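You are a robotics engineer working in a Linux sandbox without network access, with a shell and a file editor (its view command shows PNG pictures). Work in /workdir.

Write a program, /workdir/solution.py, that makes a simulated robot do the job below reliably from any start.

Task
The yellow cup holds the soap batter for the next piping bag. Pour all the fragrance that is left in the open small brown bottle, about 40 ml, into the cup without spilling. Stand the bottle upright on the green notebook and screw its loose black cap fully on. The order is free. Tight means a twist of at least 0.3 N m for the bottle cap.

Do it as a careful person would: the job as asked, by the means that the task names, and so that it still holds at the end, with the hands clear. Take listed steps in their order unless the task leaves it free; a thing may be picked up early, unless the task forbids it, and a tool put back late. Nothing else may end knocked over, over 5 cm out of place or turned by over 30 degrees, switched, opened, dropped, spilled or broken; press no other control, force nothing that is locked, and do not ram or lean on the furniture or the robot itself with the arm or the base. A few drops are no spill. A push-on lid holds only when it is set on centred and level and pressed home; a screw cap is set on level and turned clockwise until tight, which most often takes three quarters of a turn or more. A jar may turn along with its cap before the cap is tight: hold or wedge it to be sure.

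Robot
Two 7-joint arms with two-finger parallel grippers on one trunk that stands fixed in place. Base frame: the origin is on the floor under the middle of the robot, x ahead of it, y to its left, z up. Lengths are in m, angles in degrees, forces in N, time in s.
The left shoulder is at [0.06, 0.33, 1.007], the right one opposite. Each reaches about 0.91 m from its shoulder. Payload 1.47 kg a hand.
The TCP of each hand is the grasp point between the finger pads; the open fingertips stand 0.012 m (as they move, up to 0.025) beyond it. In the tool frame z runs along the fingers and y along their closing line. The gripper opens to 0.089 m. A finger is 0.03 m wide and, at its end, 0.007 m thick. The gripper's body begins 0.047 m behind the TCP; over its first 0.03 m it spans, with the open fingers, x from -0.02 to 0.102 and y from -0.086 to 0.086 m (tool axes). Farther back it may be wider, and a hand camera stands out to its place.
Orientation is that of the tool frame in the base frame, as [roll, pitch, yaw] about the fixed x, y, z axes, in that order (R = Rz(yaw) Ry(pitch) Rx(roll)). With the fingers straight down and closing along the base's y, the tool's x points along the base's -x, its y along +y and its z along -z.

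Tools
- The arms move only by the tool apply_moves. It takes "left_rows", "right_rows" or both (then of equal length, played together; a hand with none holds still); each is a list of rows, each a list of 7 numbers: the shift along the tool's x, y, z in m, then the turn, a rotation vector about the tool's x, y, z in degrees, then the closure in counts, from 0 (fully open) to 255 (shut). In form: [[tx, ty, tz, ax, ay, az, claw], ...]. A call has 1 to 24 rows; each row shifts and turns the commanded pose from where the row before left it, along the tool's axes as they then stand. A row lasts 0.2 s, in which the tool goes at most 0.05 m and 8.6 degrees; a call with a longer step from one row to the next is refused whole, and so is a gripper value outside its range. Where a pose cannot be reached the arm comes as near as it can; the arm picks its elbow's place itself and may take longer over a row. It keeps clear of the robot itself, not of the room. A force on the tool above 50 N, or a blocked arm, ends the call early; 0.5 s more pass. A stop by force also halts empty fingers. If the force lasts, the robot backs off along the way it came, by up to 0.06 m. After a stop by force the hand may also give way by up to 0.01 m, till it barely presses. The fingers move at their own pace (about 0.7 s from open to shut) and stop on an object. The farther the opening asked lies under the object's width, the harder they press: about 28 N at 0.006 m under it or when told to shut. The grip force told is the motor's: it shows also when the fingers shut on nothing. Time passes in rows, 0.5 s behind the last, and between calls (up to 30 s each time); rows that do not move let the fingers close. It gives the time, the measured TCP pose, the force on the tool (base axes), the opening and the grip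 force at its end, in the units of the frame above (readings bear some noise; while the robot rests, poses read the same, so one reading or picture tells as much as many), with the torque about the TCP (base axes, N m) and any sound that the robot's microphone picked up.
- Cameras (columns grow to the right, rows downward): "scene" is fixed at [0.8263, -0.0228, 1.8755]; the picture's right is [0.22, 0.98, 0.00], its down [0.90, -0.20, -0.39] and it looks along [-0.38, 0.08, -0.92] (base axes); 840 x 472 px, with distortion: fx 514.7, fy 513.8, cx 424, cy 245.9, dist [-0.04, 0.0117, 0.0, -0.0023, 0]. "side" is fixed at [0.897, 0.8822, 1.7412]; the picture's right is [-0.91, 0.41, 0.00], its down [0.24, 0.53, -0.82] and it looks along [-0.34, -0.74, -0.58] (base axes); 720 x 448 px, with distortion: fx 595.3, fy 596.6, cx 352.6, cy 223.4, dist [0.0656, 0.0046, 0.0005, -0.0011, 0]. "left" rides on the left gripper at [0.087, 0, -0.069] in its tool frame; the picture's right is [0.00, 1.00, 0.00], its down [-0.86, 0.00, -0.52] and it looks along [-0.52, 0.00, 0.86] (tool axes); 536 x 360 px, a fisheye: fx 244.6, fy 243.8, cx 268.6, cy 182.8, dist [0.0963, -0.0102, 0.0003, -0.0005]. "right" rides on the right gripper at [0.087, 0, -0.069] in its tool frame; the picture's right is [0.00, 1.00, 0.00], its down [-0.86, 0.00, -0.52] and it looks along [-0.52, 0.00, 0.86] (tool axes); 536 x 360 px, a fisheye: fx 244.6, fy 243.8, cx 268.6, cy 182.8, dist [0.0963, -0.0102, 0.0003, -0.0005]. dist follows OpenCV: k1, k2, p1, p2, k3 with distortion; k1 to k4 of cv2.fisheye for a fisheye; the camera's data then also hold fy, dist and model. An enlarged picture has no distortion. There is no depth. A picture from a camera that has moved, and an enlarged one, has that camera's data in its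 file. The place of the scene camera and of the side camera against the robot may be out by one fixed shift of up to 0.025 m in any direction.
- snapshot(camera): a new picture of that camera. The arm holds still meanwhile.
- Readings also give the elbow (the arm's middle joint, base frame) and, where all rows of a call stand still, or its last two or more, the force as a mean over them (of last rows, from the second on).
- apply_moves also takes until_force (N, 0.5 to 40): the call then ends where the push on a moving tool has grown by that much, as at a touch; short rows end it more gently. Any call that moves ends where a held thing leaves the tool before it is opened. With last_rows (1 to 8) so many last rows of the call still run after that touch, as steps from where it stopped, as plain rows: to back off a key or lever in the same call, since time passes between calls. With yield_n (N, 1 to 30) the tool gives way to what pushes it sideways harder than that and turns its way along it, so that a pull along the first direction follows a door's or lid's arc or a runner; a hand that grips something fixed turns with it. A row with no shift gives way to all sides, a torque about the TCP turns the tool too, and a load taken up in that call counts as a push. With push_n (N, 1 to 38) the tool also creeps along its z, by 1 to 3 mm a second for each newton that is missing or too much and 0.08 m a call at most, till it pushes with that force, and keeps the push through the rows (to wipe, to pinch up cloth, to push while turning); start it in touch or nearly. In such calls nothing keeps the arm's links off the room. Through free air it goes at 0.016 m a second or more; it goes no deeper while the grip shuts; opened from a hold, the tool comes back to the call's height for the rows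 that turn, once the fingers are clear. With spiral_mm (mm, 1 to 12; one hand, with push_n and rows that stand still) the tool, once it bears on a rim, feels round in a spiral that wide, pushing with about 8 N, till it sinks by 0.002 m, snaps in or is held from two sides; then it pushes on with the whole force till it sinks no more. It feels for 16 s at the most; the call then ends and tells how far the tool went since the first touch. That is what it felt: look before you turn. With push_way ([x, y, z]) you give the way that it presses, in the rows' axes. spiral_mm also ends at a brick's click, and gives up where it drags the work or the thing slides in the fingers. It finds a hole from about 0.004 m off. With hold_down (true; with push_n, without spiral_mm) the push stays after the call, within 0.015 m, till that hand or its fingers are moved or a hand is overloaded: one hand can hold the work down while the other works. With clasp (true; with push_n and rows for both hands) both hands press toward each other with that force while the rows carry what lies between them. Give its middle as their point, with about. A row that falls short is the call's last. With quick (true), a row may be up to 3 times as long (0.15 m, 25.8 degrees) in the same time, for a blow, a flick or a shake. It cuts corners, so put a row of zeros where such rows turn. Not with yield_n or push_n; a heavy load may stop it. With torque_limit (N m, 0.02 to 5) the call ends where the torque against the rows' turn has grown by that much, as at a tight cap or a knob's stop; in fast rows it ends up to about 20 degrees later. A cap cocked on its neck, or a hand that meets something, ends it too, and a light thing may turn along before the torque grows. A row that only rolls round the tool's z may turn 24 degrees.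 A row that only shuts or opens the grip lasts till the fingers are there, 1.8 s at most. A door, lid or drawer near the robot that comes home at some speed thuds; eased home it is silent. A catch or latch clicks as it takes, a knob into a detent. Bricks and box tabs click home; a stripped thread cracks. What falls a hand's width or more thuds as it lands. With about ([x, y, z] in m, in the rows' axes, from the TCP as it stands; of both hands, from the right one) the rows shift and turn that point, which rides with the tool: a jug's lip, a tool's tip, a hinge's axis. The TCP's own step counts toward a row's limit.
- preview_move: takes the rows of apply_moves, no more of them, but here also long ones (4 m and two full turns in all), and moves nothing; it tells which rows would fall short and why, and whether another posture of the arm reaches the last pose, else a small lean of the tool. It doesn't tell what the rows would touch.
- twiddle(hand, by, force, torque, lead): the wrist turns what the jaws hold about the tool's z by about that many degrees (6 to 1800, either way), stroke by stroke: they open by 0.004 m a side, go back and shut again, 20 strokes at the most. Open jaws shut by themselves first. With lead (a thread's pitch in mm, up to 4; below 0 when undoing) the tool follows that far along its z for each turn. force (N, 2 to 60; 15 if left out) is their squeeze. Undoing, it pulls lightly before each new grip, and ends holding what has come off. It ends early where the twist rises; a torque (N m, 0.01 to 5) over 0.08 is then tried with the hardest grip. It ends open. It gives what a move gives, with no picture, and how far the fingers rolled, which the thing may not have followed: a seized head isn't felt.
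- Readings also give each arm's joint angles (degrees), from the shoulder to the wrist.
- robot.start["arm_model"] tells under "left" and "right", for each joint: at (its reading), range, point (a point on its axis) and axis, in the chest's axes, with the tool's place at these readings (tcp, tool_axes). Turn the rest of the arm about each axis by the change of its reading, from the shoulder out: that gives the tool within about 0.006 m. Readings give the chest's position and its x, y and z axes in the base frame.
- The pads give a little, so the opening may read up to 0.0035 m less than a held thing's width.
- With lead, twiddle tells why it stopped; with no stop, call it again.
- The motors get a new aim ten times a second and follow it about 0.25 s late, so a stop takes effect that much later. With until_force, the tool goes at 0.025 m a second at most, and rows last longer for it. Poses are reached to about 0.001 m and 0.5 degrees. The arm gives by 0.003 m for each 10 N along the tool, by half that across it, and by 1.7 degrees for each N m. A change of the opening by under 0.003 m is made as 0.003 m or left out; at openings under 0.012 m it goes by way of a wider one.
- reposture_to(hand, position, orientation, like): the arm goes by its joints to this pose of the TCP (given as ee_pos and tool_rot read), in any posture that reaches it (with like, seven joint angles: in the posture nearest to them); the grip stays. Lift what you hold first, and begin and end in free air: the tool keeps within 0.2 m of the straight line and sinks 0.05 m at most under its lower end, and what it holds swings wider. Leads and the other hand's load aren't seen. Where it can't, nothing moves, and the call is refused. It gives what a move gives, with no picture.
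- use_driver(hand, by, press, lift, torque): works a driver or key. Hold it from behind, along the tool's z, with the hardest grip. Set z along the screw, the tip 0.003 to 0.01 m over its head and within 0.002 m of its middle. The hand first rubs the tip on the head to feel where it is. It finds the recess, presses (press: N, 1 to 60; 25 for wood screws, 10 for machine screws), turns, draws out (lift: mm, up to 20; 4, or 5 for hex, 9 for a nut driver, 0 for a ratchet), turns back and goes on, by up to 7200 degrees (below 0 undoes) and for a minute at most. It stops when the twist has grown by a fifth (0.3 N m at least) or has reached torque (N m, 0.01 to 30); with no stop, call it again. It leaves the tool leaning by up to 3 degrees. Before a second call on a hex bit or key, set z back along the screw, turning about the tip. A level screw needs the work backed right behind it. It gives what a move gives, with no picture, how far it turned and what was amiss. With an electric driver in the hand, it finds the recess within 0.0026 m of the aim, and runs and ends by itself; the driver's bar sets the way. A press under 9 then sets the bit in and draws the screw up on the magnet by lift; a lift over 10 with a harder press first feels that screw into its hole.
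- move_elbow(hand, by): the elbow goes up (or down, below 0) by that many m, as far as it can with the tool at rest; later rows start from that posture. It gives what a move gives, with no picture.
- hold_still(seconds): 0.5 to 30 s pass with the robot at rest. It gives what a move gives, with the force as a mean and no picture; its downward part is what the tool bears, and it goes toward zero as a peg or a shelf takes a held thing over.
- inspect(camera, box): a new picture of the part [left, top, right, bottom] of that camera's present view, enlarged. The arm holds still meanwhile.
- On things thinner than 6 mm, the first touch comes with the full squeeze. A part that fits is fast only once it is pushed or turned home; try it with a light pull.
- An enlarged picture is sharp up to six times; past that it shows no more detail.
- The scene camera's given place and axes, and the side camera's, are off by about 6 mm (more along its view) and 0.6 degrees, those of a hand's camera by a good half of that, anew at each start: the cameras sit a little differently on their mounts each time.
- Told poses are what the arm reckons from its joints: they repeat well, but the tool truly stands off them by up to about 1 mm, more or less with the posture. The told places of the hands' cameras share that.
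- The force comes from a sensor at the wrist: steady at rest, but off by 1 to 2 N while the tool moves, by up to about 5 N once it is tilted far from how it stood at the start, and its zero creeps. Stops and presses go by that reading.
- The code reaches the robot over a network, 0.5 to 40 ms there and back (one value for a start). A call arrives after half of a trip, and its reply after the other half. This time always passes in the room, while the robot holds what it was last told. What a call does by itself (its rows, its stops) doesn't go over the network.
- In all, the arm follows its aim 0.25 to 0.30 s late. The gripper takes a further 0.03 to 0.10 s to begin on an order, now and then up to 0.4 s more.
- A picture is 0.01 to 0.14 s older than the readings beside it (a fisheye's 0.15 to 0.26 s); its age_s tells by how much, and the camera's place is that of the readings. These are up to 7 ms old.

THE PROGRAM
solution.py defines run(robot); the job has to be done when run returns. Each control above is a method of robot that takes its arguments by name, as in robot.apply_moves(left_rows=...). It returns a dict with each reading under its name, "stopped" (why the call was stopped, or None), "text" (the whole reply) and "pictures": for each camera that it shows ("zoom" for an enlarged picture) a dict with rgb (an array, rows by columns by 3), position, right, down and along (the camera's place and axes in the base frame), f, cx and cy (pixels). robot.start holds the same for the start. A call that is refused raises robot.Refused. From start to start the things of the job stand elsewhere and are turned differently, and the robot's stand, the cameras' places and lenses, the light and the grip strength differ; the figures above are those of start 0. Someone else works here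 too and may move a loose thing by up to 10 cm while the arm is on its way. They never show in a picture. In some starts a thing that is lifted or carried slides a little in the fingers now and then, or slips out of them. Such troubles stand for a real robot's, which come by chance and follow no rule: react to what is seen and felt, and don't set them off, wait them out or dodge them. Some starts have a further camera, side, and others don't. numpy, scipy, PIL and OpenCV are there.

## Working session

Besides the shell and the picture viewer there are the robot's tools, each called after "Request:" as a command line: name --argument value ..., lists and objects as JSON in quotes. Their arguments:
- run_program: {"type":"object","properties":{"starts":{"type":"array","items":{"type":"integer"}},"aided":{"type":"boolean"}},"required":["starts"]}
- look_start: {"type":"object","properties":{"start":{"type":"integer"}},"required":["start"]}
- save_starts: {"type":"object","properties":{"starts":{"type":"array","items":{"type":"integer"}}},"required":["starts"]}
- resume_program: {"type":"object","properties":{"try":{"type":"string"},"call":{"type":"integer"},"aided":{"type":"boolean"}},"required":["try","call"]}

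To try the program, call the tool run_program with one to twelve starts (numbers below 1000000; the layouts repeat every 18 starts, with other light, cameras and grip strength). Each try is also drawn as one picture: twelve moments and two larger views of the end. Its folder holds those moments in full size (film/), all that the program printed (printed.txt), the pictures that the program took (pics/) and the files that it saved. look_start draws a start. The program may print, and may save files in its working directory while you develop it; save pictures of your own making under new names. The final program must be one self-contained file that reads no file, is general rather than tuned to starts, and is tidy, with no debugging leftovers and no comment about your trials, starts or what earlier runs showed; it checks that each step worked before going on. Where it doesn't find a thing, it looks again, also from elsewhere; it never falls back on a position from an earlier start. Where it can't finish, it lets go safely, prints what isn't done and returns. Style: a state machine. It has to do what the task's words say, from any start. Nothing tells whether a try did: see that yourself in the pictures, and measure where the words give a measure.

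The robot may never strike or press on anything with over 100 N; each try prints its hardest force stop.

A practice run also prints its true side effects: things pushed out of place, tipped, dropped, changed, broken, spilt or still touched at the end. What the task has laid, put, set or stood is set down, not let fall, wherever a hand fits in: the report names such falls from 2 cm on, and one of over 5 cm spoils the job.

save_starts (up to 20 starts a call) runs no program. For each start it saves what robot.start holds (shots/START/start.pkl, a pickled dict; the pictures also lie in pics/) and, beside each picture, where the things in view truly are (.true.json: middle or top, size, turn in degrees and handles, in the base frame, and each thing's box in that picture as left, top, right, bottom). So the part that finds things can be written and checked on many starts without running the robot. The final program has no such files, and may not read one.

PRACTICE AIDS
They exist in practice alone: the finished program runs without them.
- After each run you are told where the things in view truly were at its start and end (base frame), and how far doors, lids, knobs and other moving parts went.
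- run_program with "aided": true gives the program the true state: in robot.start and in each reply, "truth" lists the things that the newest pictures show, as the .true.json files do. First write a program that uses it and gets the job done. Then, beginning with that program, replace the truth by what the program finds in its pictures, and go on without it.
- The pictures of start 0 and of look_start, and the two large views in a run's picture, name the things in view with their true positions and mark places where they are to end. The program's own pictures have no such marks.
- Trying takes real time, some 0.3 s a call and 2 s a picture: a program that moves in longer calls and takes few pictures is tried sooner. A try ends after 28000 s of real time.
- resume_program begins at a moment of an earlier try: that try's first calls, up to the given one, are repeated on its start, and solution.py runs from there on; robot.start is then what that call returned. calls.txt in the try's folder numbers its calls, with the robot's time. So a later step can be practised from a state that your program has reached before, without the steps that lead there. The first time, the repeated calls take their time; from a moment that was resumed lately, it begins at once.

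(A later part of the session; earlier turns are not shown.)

```bash
cd /workdir; cat src/e_job.py
```

```text
# ----------------------------------------------------------------------------------------------- the job

# A side grip. Its yaws, best first, count from the bottle's bearing as seen from the shoulder; the hand
# starts its approach turned about the shoulder by aside, to pass under the other arm.
Grip = namedtuple("Grip", "pitch height yaws aside")
CARRY_GRIP = Grip(20, 0.050, (45, 55, 35, 65, 25, 75, 90, 105, 15), 0)
HOLD_GRIP = Grip(15, 0.049, (28, 35, 22, 42, 50, 15, 60), 20)
GRIP_DEPTH = 0.007       # the bottle's axis lies so far beyond the TCP
SIDE_OPENING, CAP_OPENING, TWIST_OPENING = 0.075, 0.05, 0.042
APPROACH = ((0.13, 0.17), (0.125, 0.07), (0.07, 0.03), (0.0, 0.0))    # stops before a side grip: back from it and above it
HIGH = 0.22              # the arms swing at this height over the counter, or higher
OVER_THINGS = 0.15       # at this height the fingertips clear the bottle and the cup
LIFT = 0.016             # the bottle is carried so far over the counter
POUR_YAWS = (55, 45, 65, 35, 75, 25, 85, 10, 100)
# The way of the bottle's mouth in pouring: tilt, distance left of the cup's axis, height over its foot.
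POUR_WAY = np.array([[0, BESIDE_CUP, BOTTLE.height + LIFT], [20, 0.086, 0.148], [40, 0.061, 0.161], [60, 0.037, 0.165],
                     [75, 0.020, 0.164], [88, 0.011, 0.161], [110, 0.008, 0.161], [130, 0.002, 0.172],
                     [150, -0.004, 0.188]])
POUR_STOPS = ((35, 5), (60, 5), (76, 3), (92, 1.5), (106, 1.2), (125, 2), (150, 3))    # tilt, degrees a row
EMPTY_TILT = 140         # past this tilt the shoulder holds nothing back
SEATED = 0.102           # height of the cap's rim over the bottle's foot when it rests on the thread
TWIST_HEIGHT = 0.126     # that of the TCP while it turns the cap
STROKE = 35              # the cap is turned from so far before the holding hand's yaw to so far behind it
LEAST_TURN = 180         # a cap that binds sooner is not on its thread
BINDING, TIGHT_ENOUGH, TIGHT = 0.12, 0.36, 0.41    # N m
MOST_SETBACKS = 12


class Job:
    """The state machine: each state is a method that returns the next one."""

    def __init__(self, robot):
        self.link = Link(robot)
        self.left, self.right = Arm(self.link, "left"), Arm(self.link, "right")
        self.bench = Bench()
        self.shifts = {name: np.zeros(3) for name in ("scene", "side") if name in robot.start["pictures"]}
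        self.sighted = {}    # where the scene camera last saw each thing
        self.height_known = False
        self.poured = self.cap_on = self.tight = self.placed = self.centred = False
        self.cap_hand_waits = False    # whether the right hand is over the bottle
        self.turned = 0.0
        self.pour_yaw = self.hold_yaw = self.cap_home = self.twist_place = None

    def run(self):
        state, setbacks = self.begin, 0
        while state:
            try:
                state = state()
            except (Setback, LookupError, ValueError, cv2.error) as setback:
                print(f"{state.__name__}: {setback}")
                setbacks += 1
                if state == self.give_up:
                    break
                state = self.recover if setbacks < MOST_SETBACKS else self.give_up
        steps = {"pouring the fragrance": self.poured, "screwing the cap tight": self.tight,
                 "standing the bottle on the notebook": self.placed}
        undone = [step for step, done in steps.items() if not done]
        print("Not done: " + "; ".join(undone) + "." if undone else "The job is done.")

    @property
    def bottle(self):
        return CAPPED if self.cap_on else BOTTLE

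    def mouth(self):
        foot, axis = self.left.held()
        return foot + BOTTLE.height * axis

    # ---- states

    def begin(self):
        """Set the fixed cameras against the hands' cameras, which are placed more exactly."""
        pictures = self.link.robot.start["pictures"]
        hand_views = [arm.look(pictures.get(arm.hand)) for arm in (self.left, self.right)]
        near = [(thing, self.find(thing, view)) for view in hand_views for thing in (BOTTLE, CUP, CAP)]
        for camera in self.shifts:
            view = View(pictures[camera], 0.0)
            far = {thing: self.find(thing, view) for thing in (BOTTLE, CUP, CAP)}
            errors = [foot - far[thing] for thing, foot in near
                      if foot is not None and far[thing] is not None and apart(foot, far[thing]) < 0.06]
            if errors:
                self.shifts[camera] = np.median(errors, axis=0)
        return self.recover

    def recover(self):
        """Put down whatever is held and take the arms out of the way, the last to have come going first."""
        if self.cap_hand_waits:
            self.wait_behind_neck()
        self.clear_away(self.left)
        self.cap_hand_waits = False
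        self.clear_away(self.right)
        return self.survey

    def give_up(self):
        self.recover()

    def survey(self):
        """Find the things, and choose what is to be done next."""
        self.find_all()
        bench, foot = self.bench, self.bench.feet["bottle"]
        self.placed = self.poured and bench.on_notebook(foot, -BOTTLE.radius)
        if self.tight and self.placed and (self.centred or apart(foot, bench.notebook.middle) < 0.03):
            return None
        if self.placed and not self.tight and self.suits_capping(foot):
            return self.reach_over_cap if self.cap_on else self.take_cap
        return self.take_bottle

    def take_bottle(self):
        self.take_from_side(CARRY_GRIP)
        del self.bench.feet["bottle"]
        return self.carry_to_notebook if self.poured else self.carry_to_cup

    def carry_to_cup(self):
        """Bring the bottle round the near side of the cup to its left, from where it is tilted."""
        arm, cup = self.left, self.bench.feet["cup"]
        routes = Routes(self.bench, arm.held()[0])
        goals = {yaw: cup + BESIDE_CUP * heading(yaw + 90) for yaw in POUR_YAWS}
        for yaw in sorted(goals, key=lambda yaw: min(routes.room[cell_of(goals[yaw])], 0.03), reverse=True):
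            way = self.low_way(routes.to(goals[yaw]), yaw)
            tilting = [self.pour_pose(yaw, tilt) for tilt in np.arange(10, POUR_WAY[-1, 0] + 1, 10)]
            if self.is_clear(arm, way + tilting):
                self.pour_yaw = yaw
                return self.pour if self.carry(way) else self.carry_to_cup
        raise Setback("no way to the cup is clear")

    def pour(self):
        """Tilt the bottle over the cup until it has run dry, minding both at each stop."""
        arm, tilt = self.left, 0
        self.confirm(CUP, arm.look())
        try:
            for goal, pace in POUR_STOPS:
                way = [self.pour_pose(self.pour_yaw, angle) for angle in np.linspace(tilt, goal, 5)]
                arm.move(*way, step=0.012, step_turn=pace)
                tilt, view = goal, arm.look()
                self.check_grip(arm, view)
                if 55 < tilt < 100 and not shows_cup(view, self.bench.feet["cup"]):
                    raise Setback("the cup is not under the bottle's mouth")
            if lean(arm.held()[1]) < EMPTY_TILT:
                raise Setback("the bottle is not tilted far enough to run dry")
            for _ in range(5):
                arm.rest(2)
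                if not shows_drips(arm.look(), arm.look(), self.mouth()):
                    break
            self.poured = True
        finally:
            if arm.has_hold():
                self.right_bottle()
        self.check_grip(arm, arm.look())
        return self.carry_to_notebook

    def carry_to_notebook(self):
        """Stand the bottle on the notebook, as near its middle as leaves both hands room to cap it."""
        arm, bench = self.left, self.bench
        routes, middle = Routes(bench, arm.held()[0]), bench.notebook.middle
        goals = [middle + out * heading(angle) for out in (0, 0.02, 0.04, 0.055, 0.07)
                 for angle in range(0, 360 if out else 1, 30)]
        for goal in goals:
            if bench.on_notebook(goal, -0.032) and (self.tight or self.suits_capping(goal, spare=0.006)):
                for yaw in arm.outward(goal) + np.array([35, 45, 25]):
                    way = self.low_way(routes.to(goal), yaw)
                    if self.is_clear(arm, way):
                        if not self.carry(way):
                            return self.carry_to_notebook
                        self.set_down(arm)
                        self.centred = self.tight
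                        return self.recover
        raise Setback("no way to the notebook is clear")

    def take_cap(self):
        """Pick the cap up from above."""
        arm, feet = self.right, self.bench.feet
        (yaw, pitch), joints = self.plan_cap_grip(feet)
        arm.open(OPEN)
        arm.swing(self.high_over(feet["cap"], yaw, pitch), joints)
        for height in (OVER_THINGS, 0.06):
            arm.move(self.over(feet["cap"], yaw, height, pitch))
            self.confirm(CAP, arm.look())
            self.check_unmoved()
        arm.open(CAP_OPENING)
        foot, tip = feet["cap"], heading(pitch) @ [0.015, fingertip(CAP_OPENING), 0]
        arm.move_exactly(self.over(foot, yaw, tip + 0.006, pitch))
        if not arm.feel_down(0.014) or abs(arm.pose.place[2] - tip - foot[2]) > 0.006:
            raise Setback("the fingertips did not meet the ground beside the cap")
        foot[2] = arm.pose.place[2] - tip
        arm.move(shifted(arm.aim, 0.0035 * UP))
        self.confirm(CAP, arm.look())
        arm.grasp(HELD_CAP, feet["cap"])
        self.cap_home = feet.pop("cap")
        return self.carry_cap if pitch == 90 else self.fetch_cap

    def fetch_cap(self):
        """Put a cap that lay too far off to be taken from straight above down nearer."""
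        arm, bench = self.right, self.bench
        places = CELLS[(bench.room() > 0.04) & bench.level(CELLS) & (arm.reach(CELLS) < 0.62)]
        self.cap_home = min(places, key=lambda place: apart(place, self.cap_home), default=self.cap_home)
        return self.recover

    def carry_cap(self):
        """Bring the cap to just behind the bottle's mouth, low for as far as there is room."""
        arm, home, waiting = self.right, self.cap_home, self.cap_waiting_place()
        low, near = self.bench.notebook.middle[2] + 0.012, waiting + 0.14 * heading(bearing(home - waiting))
        way = [arm.carrying(np.r_[home[:2], low], arm.yaw), arm.carrying(np.r_[near[:2], low], self.hold_yaw),
               arm.carrying(near, self.hold_yaw)]
        if apart(home, waiting) < 0.17 or not self.is_clear(arm, way):
            way = [arm.carrying(np.r_[home[:2], waiting[2]], arm.yaw)]
        arm.move(*way, arm.carrying(waiting, self.hold_yaw), step=0.015)
        return self.hold_bottle

    def reach_over_cap(self):
        """Bring the empty right hand to just behind a cap that is on but not tight."""
        arm, foot = self.right, self.bench.feet["bottle"]
        above = self.high_over(foot, self.hold_yaw)
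        arm.swing(above, self.posture(arm, above, DOWN_POSTURE))
        arm.open(TWIST_OPENING)
        self.wait_behind_neck()
        return self.hold_bottle

    def hold_bottle(self):
        self.cap_hand_waits = True
        self.take_from_side(HOLD_GRIP, self.hold_yaw)
        if not self.cap_on:
            return self.seat_cap
        self.twist_place = self.left.held()[0] + TWIST_HEIGHT * UP
        self.right.move(Pose(self.twist_place + 0.026 * UP, self.right.aim.axes), step=0.01)
        return self.screw_cap

    def seat_cap(self):
        """Set the cap level on the neck, as the holding hand's camera sees both, and feel it home."""
        arm = self.right
        for _ in range(3):
            self.wait_behind_neck()
            arm.move(arm.carrying(self.cap_waiting_place(0.003), self.hold_yaw), step=0.01)
            view = self.left_view()
            for holder in (self.left, arm):
                self.check_grip(holder, view, least=0.0)
            if arm.load.foot[2] - CAP.height > fingertip(arm.width) - 0.004 or abs(arm.load.foot[0]) > 0.011:
                raise Setback("the cap has slid to the very edge of the pads")
            foot = self.left.held()[0]
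            way = [self.cap_waiting_place(0.012), foot + (BOTTLE.height + 0.012) * UP]
            arm.move(*[arm.carrying(place, self.hold_yaw) for place in way], step=0.01)
            arm.move_exactly(arm.carrying(foot + (BOTTLE.height + 0.005) * UP, self.hold_yaw))
            if arm.feel_down(0.022) and arm.held()[0][2] - foot[2] > SEATED + 0.003:
                self.link.call("apply_moves", right_rows=[[0, 0, 0, 0, 0, 0, 255]] * 5, push_n=8, spiral_mm=5)
                arm.aim = arm.pose
            if not arm.has_hold():
                raise Setback("the cap has left the fingers")
            if abs(arm.held()[0][2] - foot[2] - SEATED) < 0.004:
                middle = arm.aim.place + arm.aim.axes @ (arm.load.foot * [1, 0, 1])
                self.twist_place = np.r_[middle[:2], foot[2] + TWIST_HEIGHT]
                self.cap_on, self.turned = True, 0.0
                arm.open(TWIST_OPENING)
                return self.screw_cap
        raise Setback("the cap does not go down over the neck")

    def screw_cap(self):
        """Turn the cap clockwise, stroke by stroke, until the wrist feels it tight."""
        arm = self.right
        for _ in range(12):
            self.grasp_cap(STROKE)
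            idle = arm.mean("moment", 2)[2]
            binds = self.turn_cap(-2 * STROKE, 4, torque_limit=BINDING)
            if binds and self.turned < LEAST_TURN:
                return self.ease_cap
            twist = arm.mean("moment", 2)[2] - idle
            while (binds or twist > BINDING / 2) and twist < TIGHT and arm.yaw > self.hold_yaw - STROKE - 8:
                self.turn_cap(-np.clip((TIGHT - twist) / 0.025, 1.5, 5), 2)
                twist = arm.mean("moment", 2)[2] - idle
            arm.open(TWIST_OPENING)
            if twist >= TIGHT_ENOUGH:
                print(f"The cap is tight at {twist:.2f} N m, after {self.turned:.0f} degrees.")
                self.tight = True
                return self.recover
        raise Setback("the cap turns without getting tight")

    def ease_cap(self):
        """Turn a cap that binds too soon, as a cocked one does, back until it lies level on the thread."""
        self.right.open(TWIST_OPENING)
        for _ in range(2 + int(self.turned / (2 * STROKE))):
            self.grasp_cap(-STROKE)
            self.turn_cap(2 * STROKE, 4, torque_limit=TIGHT)
            self.right.open(TWIST_OPENING)
        self.turned = 0.0
        raise Setback("the cap bound before it was down")

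    # ---- looking

    def fixed_view(self, camera):
        """The view of the scene or side camera, with what the arms cover marked."""
        view = View(self.link.picture(camera), self.shifts[camera])
        for arm in (self.left, self.right):
            view.hide_balls(arm.chain.balls(arm.joints, arm.width) + [0, 0, 0, 0.008])
< truncated lines 291-344 >
... to be seen: " + ", ".join(missing))

    def moved_things(self):
        """The things that the scene camera now shows elsewhere, with their new places."""
        bench, view, moved = self.bench, self.fixed_view("scene"), {}
        for thing in (self.bottle, CUP, CAP):
            if thing.name in bench.feet and thing.name in self.sighted:
                before = self.sighted[thing.name]
                in_sight = thing.in_sight(view, before)
                foot = self.find(thing, view, before) if in_sight or thing is CUP else None
                if foot is None and in_sight:
                    raise Setback(f"the {thing.name} is gone from its place")
                if foot is not None and apart(foot, before) > 0.015:
                    moved[thing.name] = foot
        notebook = find_notebook(view, bench.height)
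        if notebook and apart(notebook.middle, bench.notebook.middle) > 0.02:
            moved["notebook"] = notebook
        return moved

    def check_unmoved(self):
        moved = self.moved_things()
        if moved:
            raise Setback("no longer where it was: " + ", ".join(moved))

    def confirm(self, thing, view):
        """Take a standing thing's exact place from a hand camera's view."""
        expected = self.bench.feet[thing.name]
        foot = self.find(thing, view, expected)
        if foot is None or apart(foot, expected) > 0.025:
            raise Setback(f"the {thing.name} is not where it was seen")
        self.bench.feet[thing.name] = foot

    def measure_height(self, views):
        """The counter's height, from the bottle as seen from several places."""
        bench = self.bench
        before = bench.feet["bottle"]
        find = self.bottle.fit(views, before, UP, 0.03 * np.eye(6)[:3], 0.006)
        if find.match > 0.8:
            rise = (find.foot[2] - before[2]) * UP
            bench.feet = {name: foot + rise for name, foot in bench.feet.items()} | {"bottle": find.foot}
            bench.height, self.height_known = bench.height + rise[2], True

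    def left_view(self):
        view = self.left.look()
        if self.cap_hand_waits:
            view.hide_gripper(self.right.pose, self.right.width)
        return view

    def check_grip(self, arm, view, least=0.004):
        """Make sure that the load is still held, and note if the view shows it slid by more than least."""
        if not arm.has_hold():
            raise Setback(f"the {arm.load.thing.name} has slipped out of the {arm.hand} hand")
        thing, pose, (foot, axis) = arm.load.thing, arm.pose, arm.held()
        find = thing.in_grip(view, pose, foot, axis)
        if find and np.linalg.norm(find.foot - foot + (find.axis - axis) * thing.height) > least:
            axis = find.axis if find.axis @ axis < np.cos(np.radians(3)) else axis
            top = find.foot + find.axis * thing.height
            arm.load = Load(thing, pose.axes.T @ (top - axis * thing.height - pose.place), pose.axes.T @ axis)

    # ---- planning

    def posture(self, arm, pose, like):
        joints = arm.chain.solve(pose, like)
        if joints is None:
            raise Setback(f"a pose is out of the {arm.hand} arm's reach")
        return joints

    def margin(self, arm, poses, joints, width, feet):
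        """By how much the arm, starting from joints, keeps the distances it should on a way; below 0 if not.

        The left arm is parked whenever the right one goes far, so only the left minds the other.
        """
        least, others = 1.0, self.right.chain.balls(self.right.joints, self.right.width)
        for pose in [poses[0]] + steps_along(poses, 0.03, 10):
            before, joints = joints, arm.chain.solve(pose, joints, 12)
            if joints is None or np.abs(joints - before).max() > 30:
                return -1.0
            balls = arm.chain.balls(joints, width)
            tall, flat = self.bench.clearance(balls, feet)
            least = min(least, tall - 0.008, 3 * flat, gap_between(balls, others) if arm is self.left else 1.0)
        return least

    def is_clear(self, arm, way):
        """Whether the arm keeps its distances on the way, or at least comes no nearer to things than it is."""
        now, later = (self.margin(arm, poses, arm.joints, arm.width, self.bench.feet) for poses in ([arm.aim], way))
        return later > np.clip(now - 0.002, -0.007, 0)

    def grip_pose(self, foot, yaw, grip, back=0.0, above=0.0):
        return Pose(foot - (GRIP_DEPTH + back) * heading(yaw) + (grip.height + above) * UP, tool_axes(yaw, grip.pitch))

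    def over(self, foot, yaw, height, pitch=90):
        """The pose at this height in which the fingers point down at a cap at foot."""
        axes = tool_axes(yaw, pitch)
        return Pose(foot + CAP.height / 2 * UP + axes[:, 2] / axes[2, 2] * (height - CAP.height / 2), axes)

    def high_over(self, foot, yaw, pitch=90):
        """Where the right hand comes down from: nearer its shoulder, for it reaches less far up there."""
        return shifted(self.over(foot, yaw, HIGH, pitch), -0.06 * heading(self.right.outward(foot)))

    def best_plan(self, arm, ways, like, width, feet, spare):
        """Of the ways, the first that is well clear, else the clearest: its key and its first posture."""
        best, most = None, spare
        for key, way in ways.items():
            joints = arm.chain.solve(way[0], like)
            margin = -1.0 if joints is None else self.margin(arm, way, joints, width, feet)
            if margin > most:
                best, most = (key, joints), margin
            if most > spare + 0.01:
                break
        return best

    def approach(self, foot, yaw, grip):
        """The stops on the way to a side grip, the last of them the grip's own pose."""
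        first, *others = [self.grip_pose(foot, yaw, grip, *stop) for stop in APPROACH]
        return [self.left.swung(first, grip.aside), *others]

    def plan_grip(self, foot, grip, feet, spare=0.0, yaw=None):
        yaws = np.add(grip.yaws, self.left.outward(foot)) if yaw is None else [yaw]
        ways = {yaw: self.approach(foot, yaw, grip) for yaw in yaws}
        others = {name: foot for name, foot in feet.items() if name != "bottle"}
        return self.best_plan(self.left, ways, SIDE_POSTURE, SIDE_OPENING, others, spare)

    def plan_cap_grip(self, feet, spare=0.0):
        others = {name: foot for name, foot in feet.items() if name != "cap"}
        foot, turns = feet["cap"], (0, 25, -25, 50, -50, 75, -75, 100, -100, 130)
        for pitch in (90, 78, 66):
            yaws = np.add(turns, self.hold_yaw if pitch == 90 else self.right.outward(foot))
            ways = {(yaw, pitch): [self.high_over(foot, yaw, pitch), self.over(foot, yaw, OVER_THINGS, pitch),
                                   self.over(foot, yaw, 0.035, pitch)] for yaw in yaws}
            plan = self.best_plan(self.right, ways, DOWN_POSTURE, OPEN, others, spare)
            if plan:
                return plan
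        return None

    def suits_capping(self, foot, spare=0.0):
        """Whether the bottle can be held and capped at foot; notes the holding hand's yaw for it."""
        feet = self.bench.feet | {"bottle": foot}
        plan = self.plan_grip(foot, HOLD_GRIP, {"cup": feet["cup"]}, spare)
        if plan is None:
            return False
        self.hold_yaw = plan[0]
        waiting = self.over(foot + (0.037 + spare) * heading(plan[0]), plan[0], 0.17)
        return (self.right.chain.solve(waiting, DOWN_POSTURE) is not None
                and (self.cap_on or self.plan_cap_grip(feet, spare) is not None))

    def cap_waiting_place(self, above=0.025):
        return self.bench.feet["bottle"] + 0.036 * heading(self.hold_yaw) + (BOTTLE.height + above) * UP

    def low_way(self, points, yaw):
        """Poses that lift the bottle and carry it along the points, turning the hand to yaw meanwhile."""
        feet = np.c_[points, self.bench.ground(points, 0.05) + LIFT]
        return list(map(self.left.carrying, feet, np.linspace(self.left.yaw, yaw, len(feet))))

    def pour_pose(self, yaw, tilt):
        arm, cup = self.left, self.bench.feet["cup"]
        aside, height = (np.interp(tilt, POUR_WAY[:, 0], POUR_WAY[:, i]) for i in (1, 2))
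        axes = turn(tilt * heading(yaw)) @ arm.carrying(cup, yaw).axes
        mouth = cup + aside * heading(yaw + 90) + height * UP
        pose = Pose(mouth - axes @ (arm.load.foot + BOTTLE.height * arm.load.axis), axes)
        balls, rise = hand_balls(pose, arm.width), 0.0
        while self.bench.clearance(balls + [0, 0, rise, 0], {"cup": cup})[0] < 0.01 and rise < 0.03:
            rise += 0.002
        return shifted(pose, rise * UP)

    # ---- handling

    def take_from_side(self, grip, yaw=None):
        """Close in on the standing bottle with the left hand, looking at each stop, and grasp its body."""
        arm, bench, views = self.left, self.bench, []
        plan = self.plan_grip(bench.feet["bottle"], grip, bench.feet, yaw=yaw)
        if plan is None:
            raise Setback("the left hand has no clear way to the bottle")
        yaw, joints = plan
        arm.open(OPEN)
        arm.swing(self.approach(bench.feet["bottle"], yaw, grip)[0], joints)
        for stop in range(1 if grip.aside else 0, len(APPROACH)):
            arm.move(self.approach(bench.feet["bottle"], yaw, grip)[stop], step=0.02)
            views.append(self.left_view())
            self.confirm(self.bottle, views[-1])
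            cup = CUP.near(views[-1], bench.feet["cup"])
            if cup and min(cup.seen, cup.match) > 0.85:
                bench.feet["cup"] = cup.foot
            if stop < 3:
                self.check_unmoved()
            if stop == 1:
                arm.open(SIDE_OPENING)
            if stop == 2 and not self.height_known:
                self.measure_height(views)
        self.close_on_bottle(yaw, grip)

    def close_on_bottle(self, yaw, grip):
        foot = self.bench.feet["bottle"]
        self.left.move_exactly(self.grip_pose(foot, yaw, grip))
        self.left.grasp(self.bottle, foot)

    def carry(self, way):
        """Follow a low way in short legs; False if the bottle slid or a thing moved, so that it needs a new plan."""
        arm, ideal = self.left, self.grip_pose(np.zeros(3), 0, CARRY_GRIP)
        for leg in np.array_split(np.arange(len(way)), 1 + len(way) // 9):
            arm.move(*[way[i] for i in leg], step=0.014)
            self.check_grip(arm, arm.look())
            if np.linalg.norm(arm.load.foot + ideal.axes.T @ ideal.place) > 0.007:
                self.set_down(arm)
                self.confirm(self.bottle, arm.look())
                self.close_on_bottle(arm.yaw, CARRY_GRIP)
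                del self.bench.feet["bottle"]
                return False
            moved = self.moved_things()
            if moved:
                self.bench.notebook = moved.pop("notebook", self.bench.notebook)
                self.bench.feet.update(moved)
                self.sighted.update(moved)
                return False
        return True

    def wait_behind_neck(self):
        """Raise the right hand off the neck and stop just behind it, clear of the left hand's way."""
        arm, waiting = self.right, self.cap_waiting_place()
        if arm.has_hold():
            pose = arm.carrying(waiting, self.hold_yaw)
        else:
            arm.open(max(arm.width, TWIST_OPENING))
            pose = self.over(waiting, self.hold_yaw, 0.015)
        arm.move(shifted(arm.aim, max(pose.place[2] - arm.aim.place[2], 0) * UP), pose, step=0.01)

    def right_bottle(self):
        """Bring the tilted bottle back the way it came, till it hangs upright beside the cup."""
        arm = self.left
        tilts = np.linspace(min(lean(arm.held()[1]), POUR_WAY[-1, 0]), 0, 16)
        arm.move(*[self.pour_pose(self.pour_yaw, tilt) for tilt in tilts], step=0.014, step_turn=6)

    def set_down(self, arm):
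        """Lower the load until it is felt to stand, and open the fingers; not on the notebook's edge, though."""
        bench, thing, foot = self.bench, arm.load.thing, arm.held()[0]
        if not bench.level(foot):
            foot[:2] = min(CELLS[bench.level(CELLS) & (bench.room() > 0.02)], key=lambda place: apart(place, foot))
            arm.move(arm.carrying(foot, arm.yaw), step=0.014)
        arm.move(arm.carrying(np.r_[foot[:2], min(foot[2], bench.ground(foot) + 0.015)], arm.yaw), step=0.01)
        if not arm.feel_down(arm.aim.place[2] - bench.ground(foot) - 0.015):
            raise Setback(f"the {thing.name} meets no ground")
        bench.feet[thing.name] = bench.standing(arm.held()[0])
        arm.open(CAP_OPENING if thing is HELD_CAP else SIDE_OPENING)

    def grasp_cap(self, swing):
        """Shut the right hand, turned by swing from the holding hand's yaw, on the cap that sits on the neck."""
        arm = self.right
        if not self.left.has_hold():
            raise Setback("the left hand has lost the bottle")
        arm.move(Pose(self.twist_place, tool_axes(self.hold_yaw + swing, 90)), step=0.015, step_turn=8)
        arm.pinch(CAP)

    def turn_cap(self, angle, pace, **options):
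        """Turn the cap counter-clockwise by angle; tells whether it was stopped."""
        arm, before = self.right, self.right.yaw
        stopped = arm.play([Pose(self.twist_place, tool_axes(before + angle, 90))], 0.01, pace, **options)
        self.turned += before - arm.yaw
        return bool(stopped)

    def clear_away(self, arm):
        """Let go of the load where it can stand, draw the hand back and up, and park the arm."""
        if arm.has_hold() and arm.load.thing is HELD_CAP:
            feet = [np.r_[foot[:2], self.cap_waiting_place()[2]] for foot in (arm.held()[0], self.cap_home)]
            arm.move(*[arm.carrying(foot, arm.yaw) for foot in feet], step=0.015)
        if arm.has_hold():
            self.set_down(arm)
        pose, top = arm.aim, self.bench.height + HIGH
        if pose.place[2] < top - 0.02:
            from_side = pose.axes[2, 2] > -0.7
            if from_side and self.cap_hand_waits:
                way = self.approach(self.bench.feet["bottle"], self.hold_yaw, HOLD_GRIP)[::-1]
            else:
                high = shifted(pose, (top - pose.place[2]) * UP)
                inward = heading(arm.outward(pose.place)) * (0 if from_side else -0.06)
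                way = [shifted(high, (OVER_THINGS + 0.005 - HIGH) * UP), shifted(high, inward)]
            arm.open(max(arm.width, SIDE_OPENING if from_side else TWIST_OPENING))
            arm.move(*[stop for stop in way if stop.place[2] > pose.place[2] + 0.01], step=0.02)
        self.park(arm)

    def park(self, arm):
        pose = Pose(np.array([0.36, arm.side * 0.5, self.bench.height + 0.3]), tool_axes(arm.side * 60, 30))
        if np.linalg.norm(arm.pose.place - pose.place) > 0.02:
            arm.swing(pose, self.posture(arm, pose, SIDE_POSTURE))
        arm.open(OPEN)


def run(robot):
    Job(robot).run()
```

```bash
cd /workdir; sed -n 285,348p src/e_job.py; cat dev/faults.py; cat dev/tail.py; cat dev/lg.py; cat dev/ed.py; dev/build.sh clean
```

```text
    def fixed_view(self, camera):
        """The view of the scene or side camera, with what the arms cover marked."""
        view = View(self.link.picture(camera), self.shifts[camera])
        for arm in (self.left, self.right):
            view.hide_balls(arm.chain.balls(arm.joints, arm.width) + [0, 0, 0, 0.008])
            if arm.load:
                foot, axis = arm.held()
                middles = foot + np.outer([0.15, 0.5, 0.85], axis * arm.load.thing.height)
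                view.hide_balls(np.c_[middles, np.full(3, arm.load.thing.radius + 0.008)])
        return view

    def views(self):
        """One view of the counter after another, for as long as something is missing."""
        for camera in self.shifts:
            yield self.fixed_view(camera)
        for arm, across in ((self.left, 0.25), (self.right, 0.25), (self.left, 0.0), (self.right, 0.0)):
            pose = Pose(np.array([0.52, arm.side * across, self.bench.height + HIGH + 0.03]), tool_axes(arm.side * 35, 40))
            arm.swing(pose, self.posture(arm, pose, SIDE_POSTURE))
            view = arm.look()
            self.park(arm)
            yield view

    def find(self, thing, view, expected=None):
        """The foot of the thing in a view, tried first where it is expected; None if it does not show."""
        bench = self.bench
        bottle = self.left.held()[0] if self.left.load else bench.feet.get("bottle")

        def possible(place):    # from above, the bottle's mouth looks like the cap
            mouth = thing is CAP and bottle is not None and BOTTLE.covers(view, bottle, place, bench.height, -0.004)
            return within_work(place) and not mouth

        find = thing.near(view, expected) if expected is not None else None
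        find = find or thing.search(view, bench.height, possible)
        if find is None or abs(find.foot[2] - bench.ground(find.foot)) < 0.005:
            return find and find.foot
        rise = 0.7 * thing.height * UP
        foot = view.onto_level(view.project(find.foot + rise), bench.ground(find.foot) + rise[2])[0] - rise
        find = thing.near(view, foot)
        return find.foot if find else foot

    def find_all(self):
        bench, wanted = self.bench, [self.bottle, CUP] + ([] if self.cap_on else [CAP])
        bench.feet, bench.notebook, views = {}, None, []
        for view in self.views():
            views.append(view)
            bench.notebook = bench.notebook or find_notebook(view, bench.height)
            for thing in wanted:
                foot = None if thing.name in bench.feet else self.find(thing, view)
                if foot is not None:
                    bench.feet[thing.name] = foot
            if len(views) == 1:
                self.sighted = dict(bench.feet)
            missing = [thing.name for thing in wanted if thing.name not in bench.feet]
            missing += [] if bench.notebook else ["notebook"]
            bench.chart(views)
            if not missing and (self.poured or bench.charted_round(bench.feet["cup"])):
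                break
        if missing:
            raise Setback("nowhere to be seen: " + ", ".join(missing))

    def moved_things(self):
        """The things that the scene camera now shows elsewhere, with their new places."""
        bench, view, moved = self.bench, self.fixed_view("scene"), {}
_run0 = run
def run(robot):
    b = [t for t in robot.start["truth"] if t["name"] == "fragrance bottle"][0]["centre"]
    fault = {(599, 31): "drop_low", (719, 13): "drop_wait", (600, 47): "drop_neck", (666, -36): "bottle", (584, -51): "cup", (763, 27): "cap",
             (633, 53): "screw", (763, 52): "ease", (587, 13): "fetch", (687, 7): "notebook"}[(round(b[0] * 1000), round(b[1] * 1000))]
    print("FAULT", fault); once = []
    def first():
        once.append(1); return len(once) == 1
    def drop(arm):
        arm.set_claw(120); arm.rest(1); arm.set_claw(255); raise Setback("the held thing left the tool (injected)")
    def believe(job, name, d):
        job.bench.feet[name] = job.bench.feet[name] + d; job.sighted[name] = job.sighted[name] + d
    if fault == "drop_low":
        def f(job):
            if first():
                a = job.right; a.move(a.carrying(job.cap_home + [0, -0.06, 0.025], a.yaw), step=0.015); drop(a)
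        _wrap(Job, "carry_cap", before=f)
    if fault == "drop_wait": _wrap(Job, "carry_cap", lambda job, r: first() and drop(job.right))
    if fault == "drop_neck":
        def f(arm, depth):
            if depth == 0.022 and first(): drop(arm)
        _wrap(Arm, "feel_down", before=f)
    if fault == "bottle": _wrap(Job, "take_bottle", before=lambda job: first() and believe(job, "bottle", [0.03, 0.05, 0]))
    if fault == "cup": _wrap(Job, "carry_to_cup", before=lambda job: first() and believe(job, "cup", [0.05, 0.06, 0]))
    if fault == "cap": _wrap(Job, "take_cap", before=lambda job: first() and believe(job, "cap", [-0.04, 0.04, 0]))
    if fault == "notebook":
        def f(job):
            if first(): n = job.bench.notebook; job.bench.notebook = Notebook(n.middle + [0.05, 0.06, 0], n.corners + [0.05, 0.06])
        _wrap(Job, "carry_to_notebook", before=f)
    if fault == "screw":
        def f(job, r, *a, **k):
            if job.turned > 100 and first(): raise Setback("injected")
        _wrap(Job, "turn_cap", f)
    if fault == "ease":
        g = Job.turn_cap
        Job.turn_cap = lambda job, *a, **k: g(job, *a, **k) or (job.turned > 100 and first())
    if fault == "fetch":
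        g = Job.best_plan
        def f(job, arm, ways, *a):
            if arm is job.right and job.placed and not once and next(iter(ways))[1] > 70: return None
            return g(job, arm, ways, *a)
        Job.best_plan = f; _wrap(Job, "fetch_cap", lambda job, r: first())
    _run0(robot)


# ---- development hooks
import pickle, time, traceback
np.set_printoptions(precision=1, suppress=True, linewidth=170, floatmode="fixed")
_N = {"bottle": "fragrance bottle", "cup": "plastic cup", "cap": "bottle cap", "notebook": "notebook"}
_LOG, _T = [], {}
_F, _print, _SUM = open("trace.txt", "w"), print, []
def print(*a):
    t = " ".join(str(x) for x in a); _F.write(t + "\n"); _F.flush()
    if t.startswith("  drips"): _SUM.append(t[8:].replace("0.", ".").replace(" ", "/"))
    elif t.startswith("  turned"): _SUM[:] = [x for x in _SUM if not x.startswith("turned")] + [t.strip()[:28]]
    elif "it sank" in t: _SUM.append("spiral")
    elif t.startswith("  down"): _SUM.append("dn")
    elif t.startswith(("   sound", "  MOVED")) or t.startswith("   stop") and "torque" not in t and "it sank" not in t or not t.startswith((" ", "#")): _print(t[:150])
def _wrap(cls, name, after=None, before=None):
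    f = getattr(cls, name)
    def g(self, *a, **k):
        if before: before(self, *a, **k)
        r = f(self, *a, **k)
        if after: after(self, r, *a, **k)
        return r
    g.__name__ = name; setattr(cls, name, g)
def _call(self, r, name, **k):
    self.n = getattr(self, "n", 0) + 1
    for t in r.get("truth", []): _T[t["name"]] = t
    if name == "snapshot": _LOG.append((self.n, k["camera"], {a: b for a, b in self.readings.items() if a not in ("pictures", "text")}, r))
    if r.get("stopped") and "as was asked" not in r["stopped"]: print("   stop", self.n, r["stopped"][:90])
    if "sound" in r.get("text", "") or "heard" in r.get("text", ""): print("   sound", self.n, [l for l in r["text"].split("\n") if "sound" in l or "heard" in l])
_wrap(Link, "call", _call)
def _err(thing, foot, axis=UP):
    t = _T.get(_N[thing.name]); h = {"bottle": .056, "cup": .059, "cap": .008}[thing.name]
    return "" if t is None else "err %s tilt %s" % ((foot + axis * h - t["centre"]) * 1000, t["tilt"])
for _s in "begin recover survey take_bottle carry_to_cup pour take_cap fetch_cap reach_over_cap carry_cap hold_bottle seat_cap screw_cap ease_cap carry_to_notebook".split():
    _wrap(Job, _s, before=lambda self, _s=_s: print("#", _s, getattr(self.link, "n", 0), "t", self.link.readings["time_s"]))
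_wrap(Job, "confirm", lambda self, r, thing, view: print("  confirm", thing.name, _err(thing, self.bench.feet[thing.name])))
_wrap(Job, "measure_height", lambda self, r, v: print("  height %.4f" % self.bench.height, self.height_known, self.left.mount * 1000, "%.2f" % self.left.mount_match))
_wrap(Round, "in_grip", lambda self, r, view, pose, foot, axis: self is HELD_CAP and print("  cap fit", r and ((r.foot - foot) @ pose.axes * 1000, "%.2f %.2f" % (r.match, r.seen))))
def _grip(self, r, arm, view, **k):
    key = tuple(np.round(arm.load.foot, 4)); t = _T.get(_N[arm.load.thing.name]); foot, axis = arm.held()
    off = t is not None and np.linalg.norm(foot + axis * arm.load.thing.height / 2 - t["centre"]) > 0.0035
    if key != getattr(arm, "_key", None) or off: print("  grip", self.link.n, arm.hand[0], arm.load.foot * 1000, "%.0f" % np.degrees(np.arctan2(-arm.load.axis[2], arm.load.axis[0])), _err(arm.load.thing, *arm.held()), "w %.4f" % arm.width)
    arm._key = key
_wrap(Job, "check_grip", _grip)
_wrap(Job, "moved_things", lambda self, r: r and print("  MOVED", r))
_wrap(Job, "set_down", lambda self, r, arm: print("  down", {n: np.round(f * 1000).astype(int).tolist() for n, f in self.bench.feet.items()}))
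_wrap(Job, "turn_cap", lambda self, r, *a, **k: print("  turn %.0f" % self.turned, self.right.reading("contact_force"), self.right.reading("moment") * 100))
_wrap(Arm, "feel_down", lambda self, r, d: print("  feel", r, "z %.4f" % self.pose.place[2], "foot %.4f" % self.held()[0][2] if self.load else ""))
def _guard(name):
    f = getattr(Job, name)
    def g(self):
        try: return f(self)
        except (LookupError, ValueError, cv2.error): traceback.print_exc(); raise
    g.__name__ = name; setattr(Job, name, g)
for _s in "begin recover survey take_bottle carry_to_cup pour take_cap fetch_cap reach_over_cap carry_cap hold_bottle seat_cap screw_cap ease_cap carry_to_notebook".split(): _guard(_s)
def run(robot):
    t = time.process_time()
    try: Job(robot).run()
    except Exception: traceback.print_exc()
    print("cpu %.0f" % (time.process_time() - t), *_SUM)
    pickle.dump(_LOG, open("log.pkl", "wb"))
from main import *
import pickle,glob,sys
from cal import draw, rpose
np.set_printoptions(precision=1,suppress=True,linewidth=170)
def load(run):
    return {n:(c,rd,o) for n,c,rd,o in pickle.load(open(sorted(glob.glob('../runs/%s*'%run))[-1]+'/log.pkl','rb'))}
def view(L,n,mount=(0,0,0),shift=0):
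    c,rd,o=L[n]
    if c in('left','right'):
        p=rpose(rd,c); v=View(o['pictures'][c],p.axes@np.array(mount)/1000); v.hide_gripper(p,rd[c+'_gripper_width'])
    else: v=View(o['pictures'][c],shift)
    return v
def true(L,n,name):
    h={'bottle':.056,'cup':.059,'cap':.008}[name]
    for m in sorted(L,reverse=True):
        if m<=n:
            for t in L[m][2].get('truth',[]):
                if t['name'].endswith(name): return np.array(t['centre'])-h*UP
def crop(im,v,p,k,r=110):
    u=np.int32(v.project(p)*k); im=cv2.copyMakeBorder(im,2*r,2*r,2*r,2*r,0); return im[u[1]+r:u[1]+3*r,u[0]+r:u[0]+3*r]
def sheet(ims,cols=2,W=700,H=470):
    out=[]
    for im in ims:
        s=min(W/im.shape[1],H/im.shape[0]); im=cv2.resize(im,None,fx=s,fy=s,interpolation=cv2.INTER_AREA); k=np.zeros((H,W,3),np.uint8); k[:im.shape[0],:im.shape[1]]=im[:H,:W]; out.append(k)
    while len(out)%cols: out.append(out[0]*0)
    cv2.imwrite('../m0.png',np.vstack([np.hstack(out[i:i+cols]) for i in range(0,len(out),cols)]))
def sub(f,a,b,n=1):
    f='/workdir/src/'+f if '/' not in f else f
    s=open(f).read(); assert s.count(a)>=1,(f,a); open(f,'w').write(s.replace(a,b) if n==0 else s.replace(a,b,n))
def between(f,a,b,new):
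    f='/workdir/src/'+f if '/' not in f else f
    s=open(f).read(); i=s.index(a); k=s.index(b,i); open(f,'w').write(s[:i]+new+s[k:])
1449 ../dev/main.py
```

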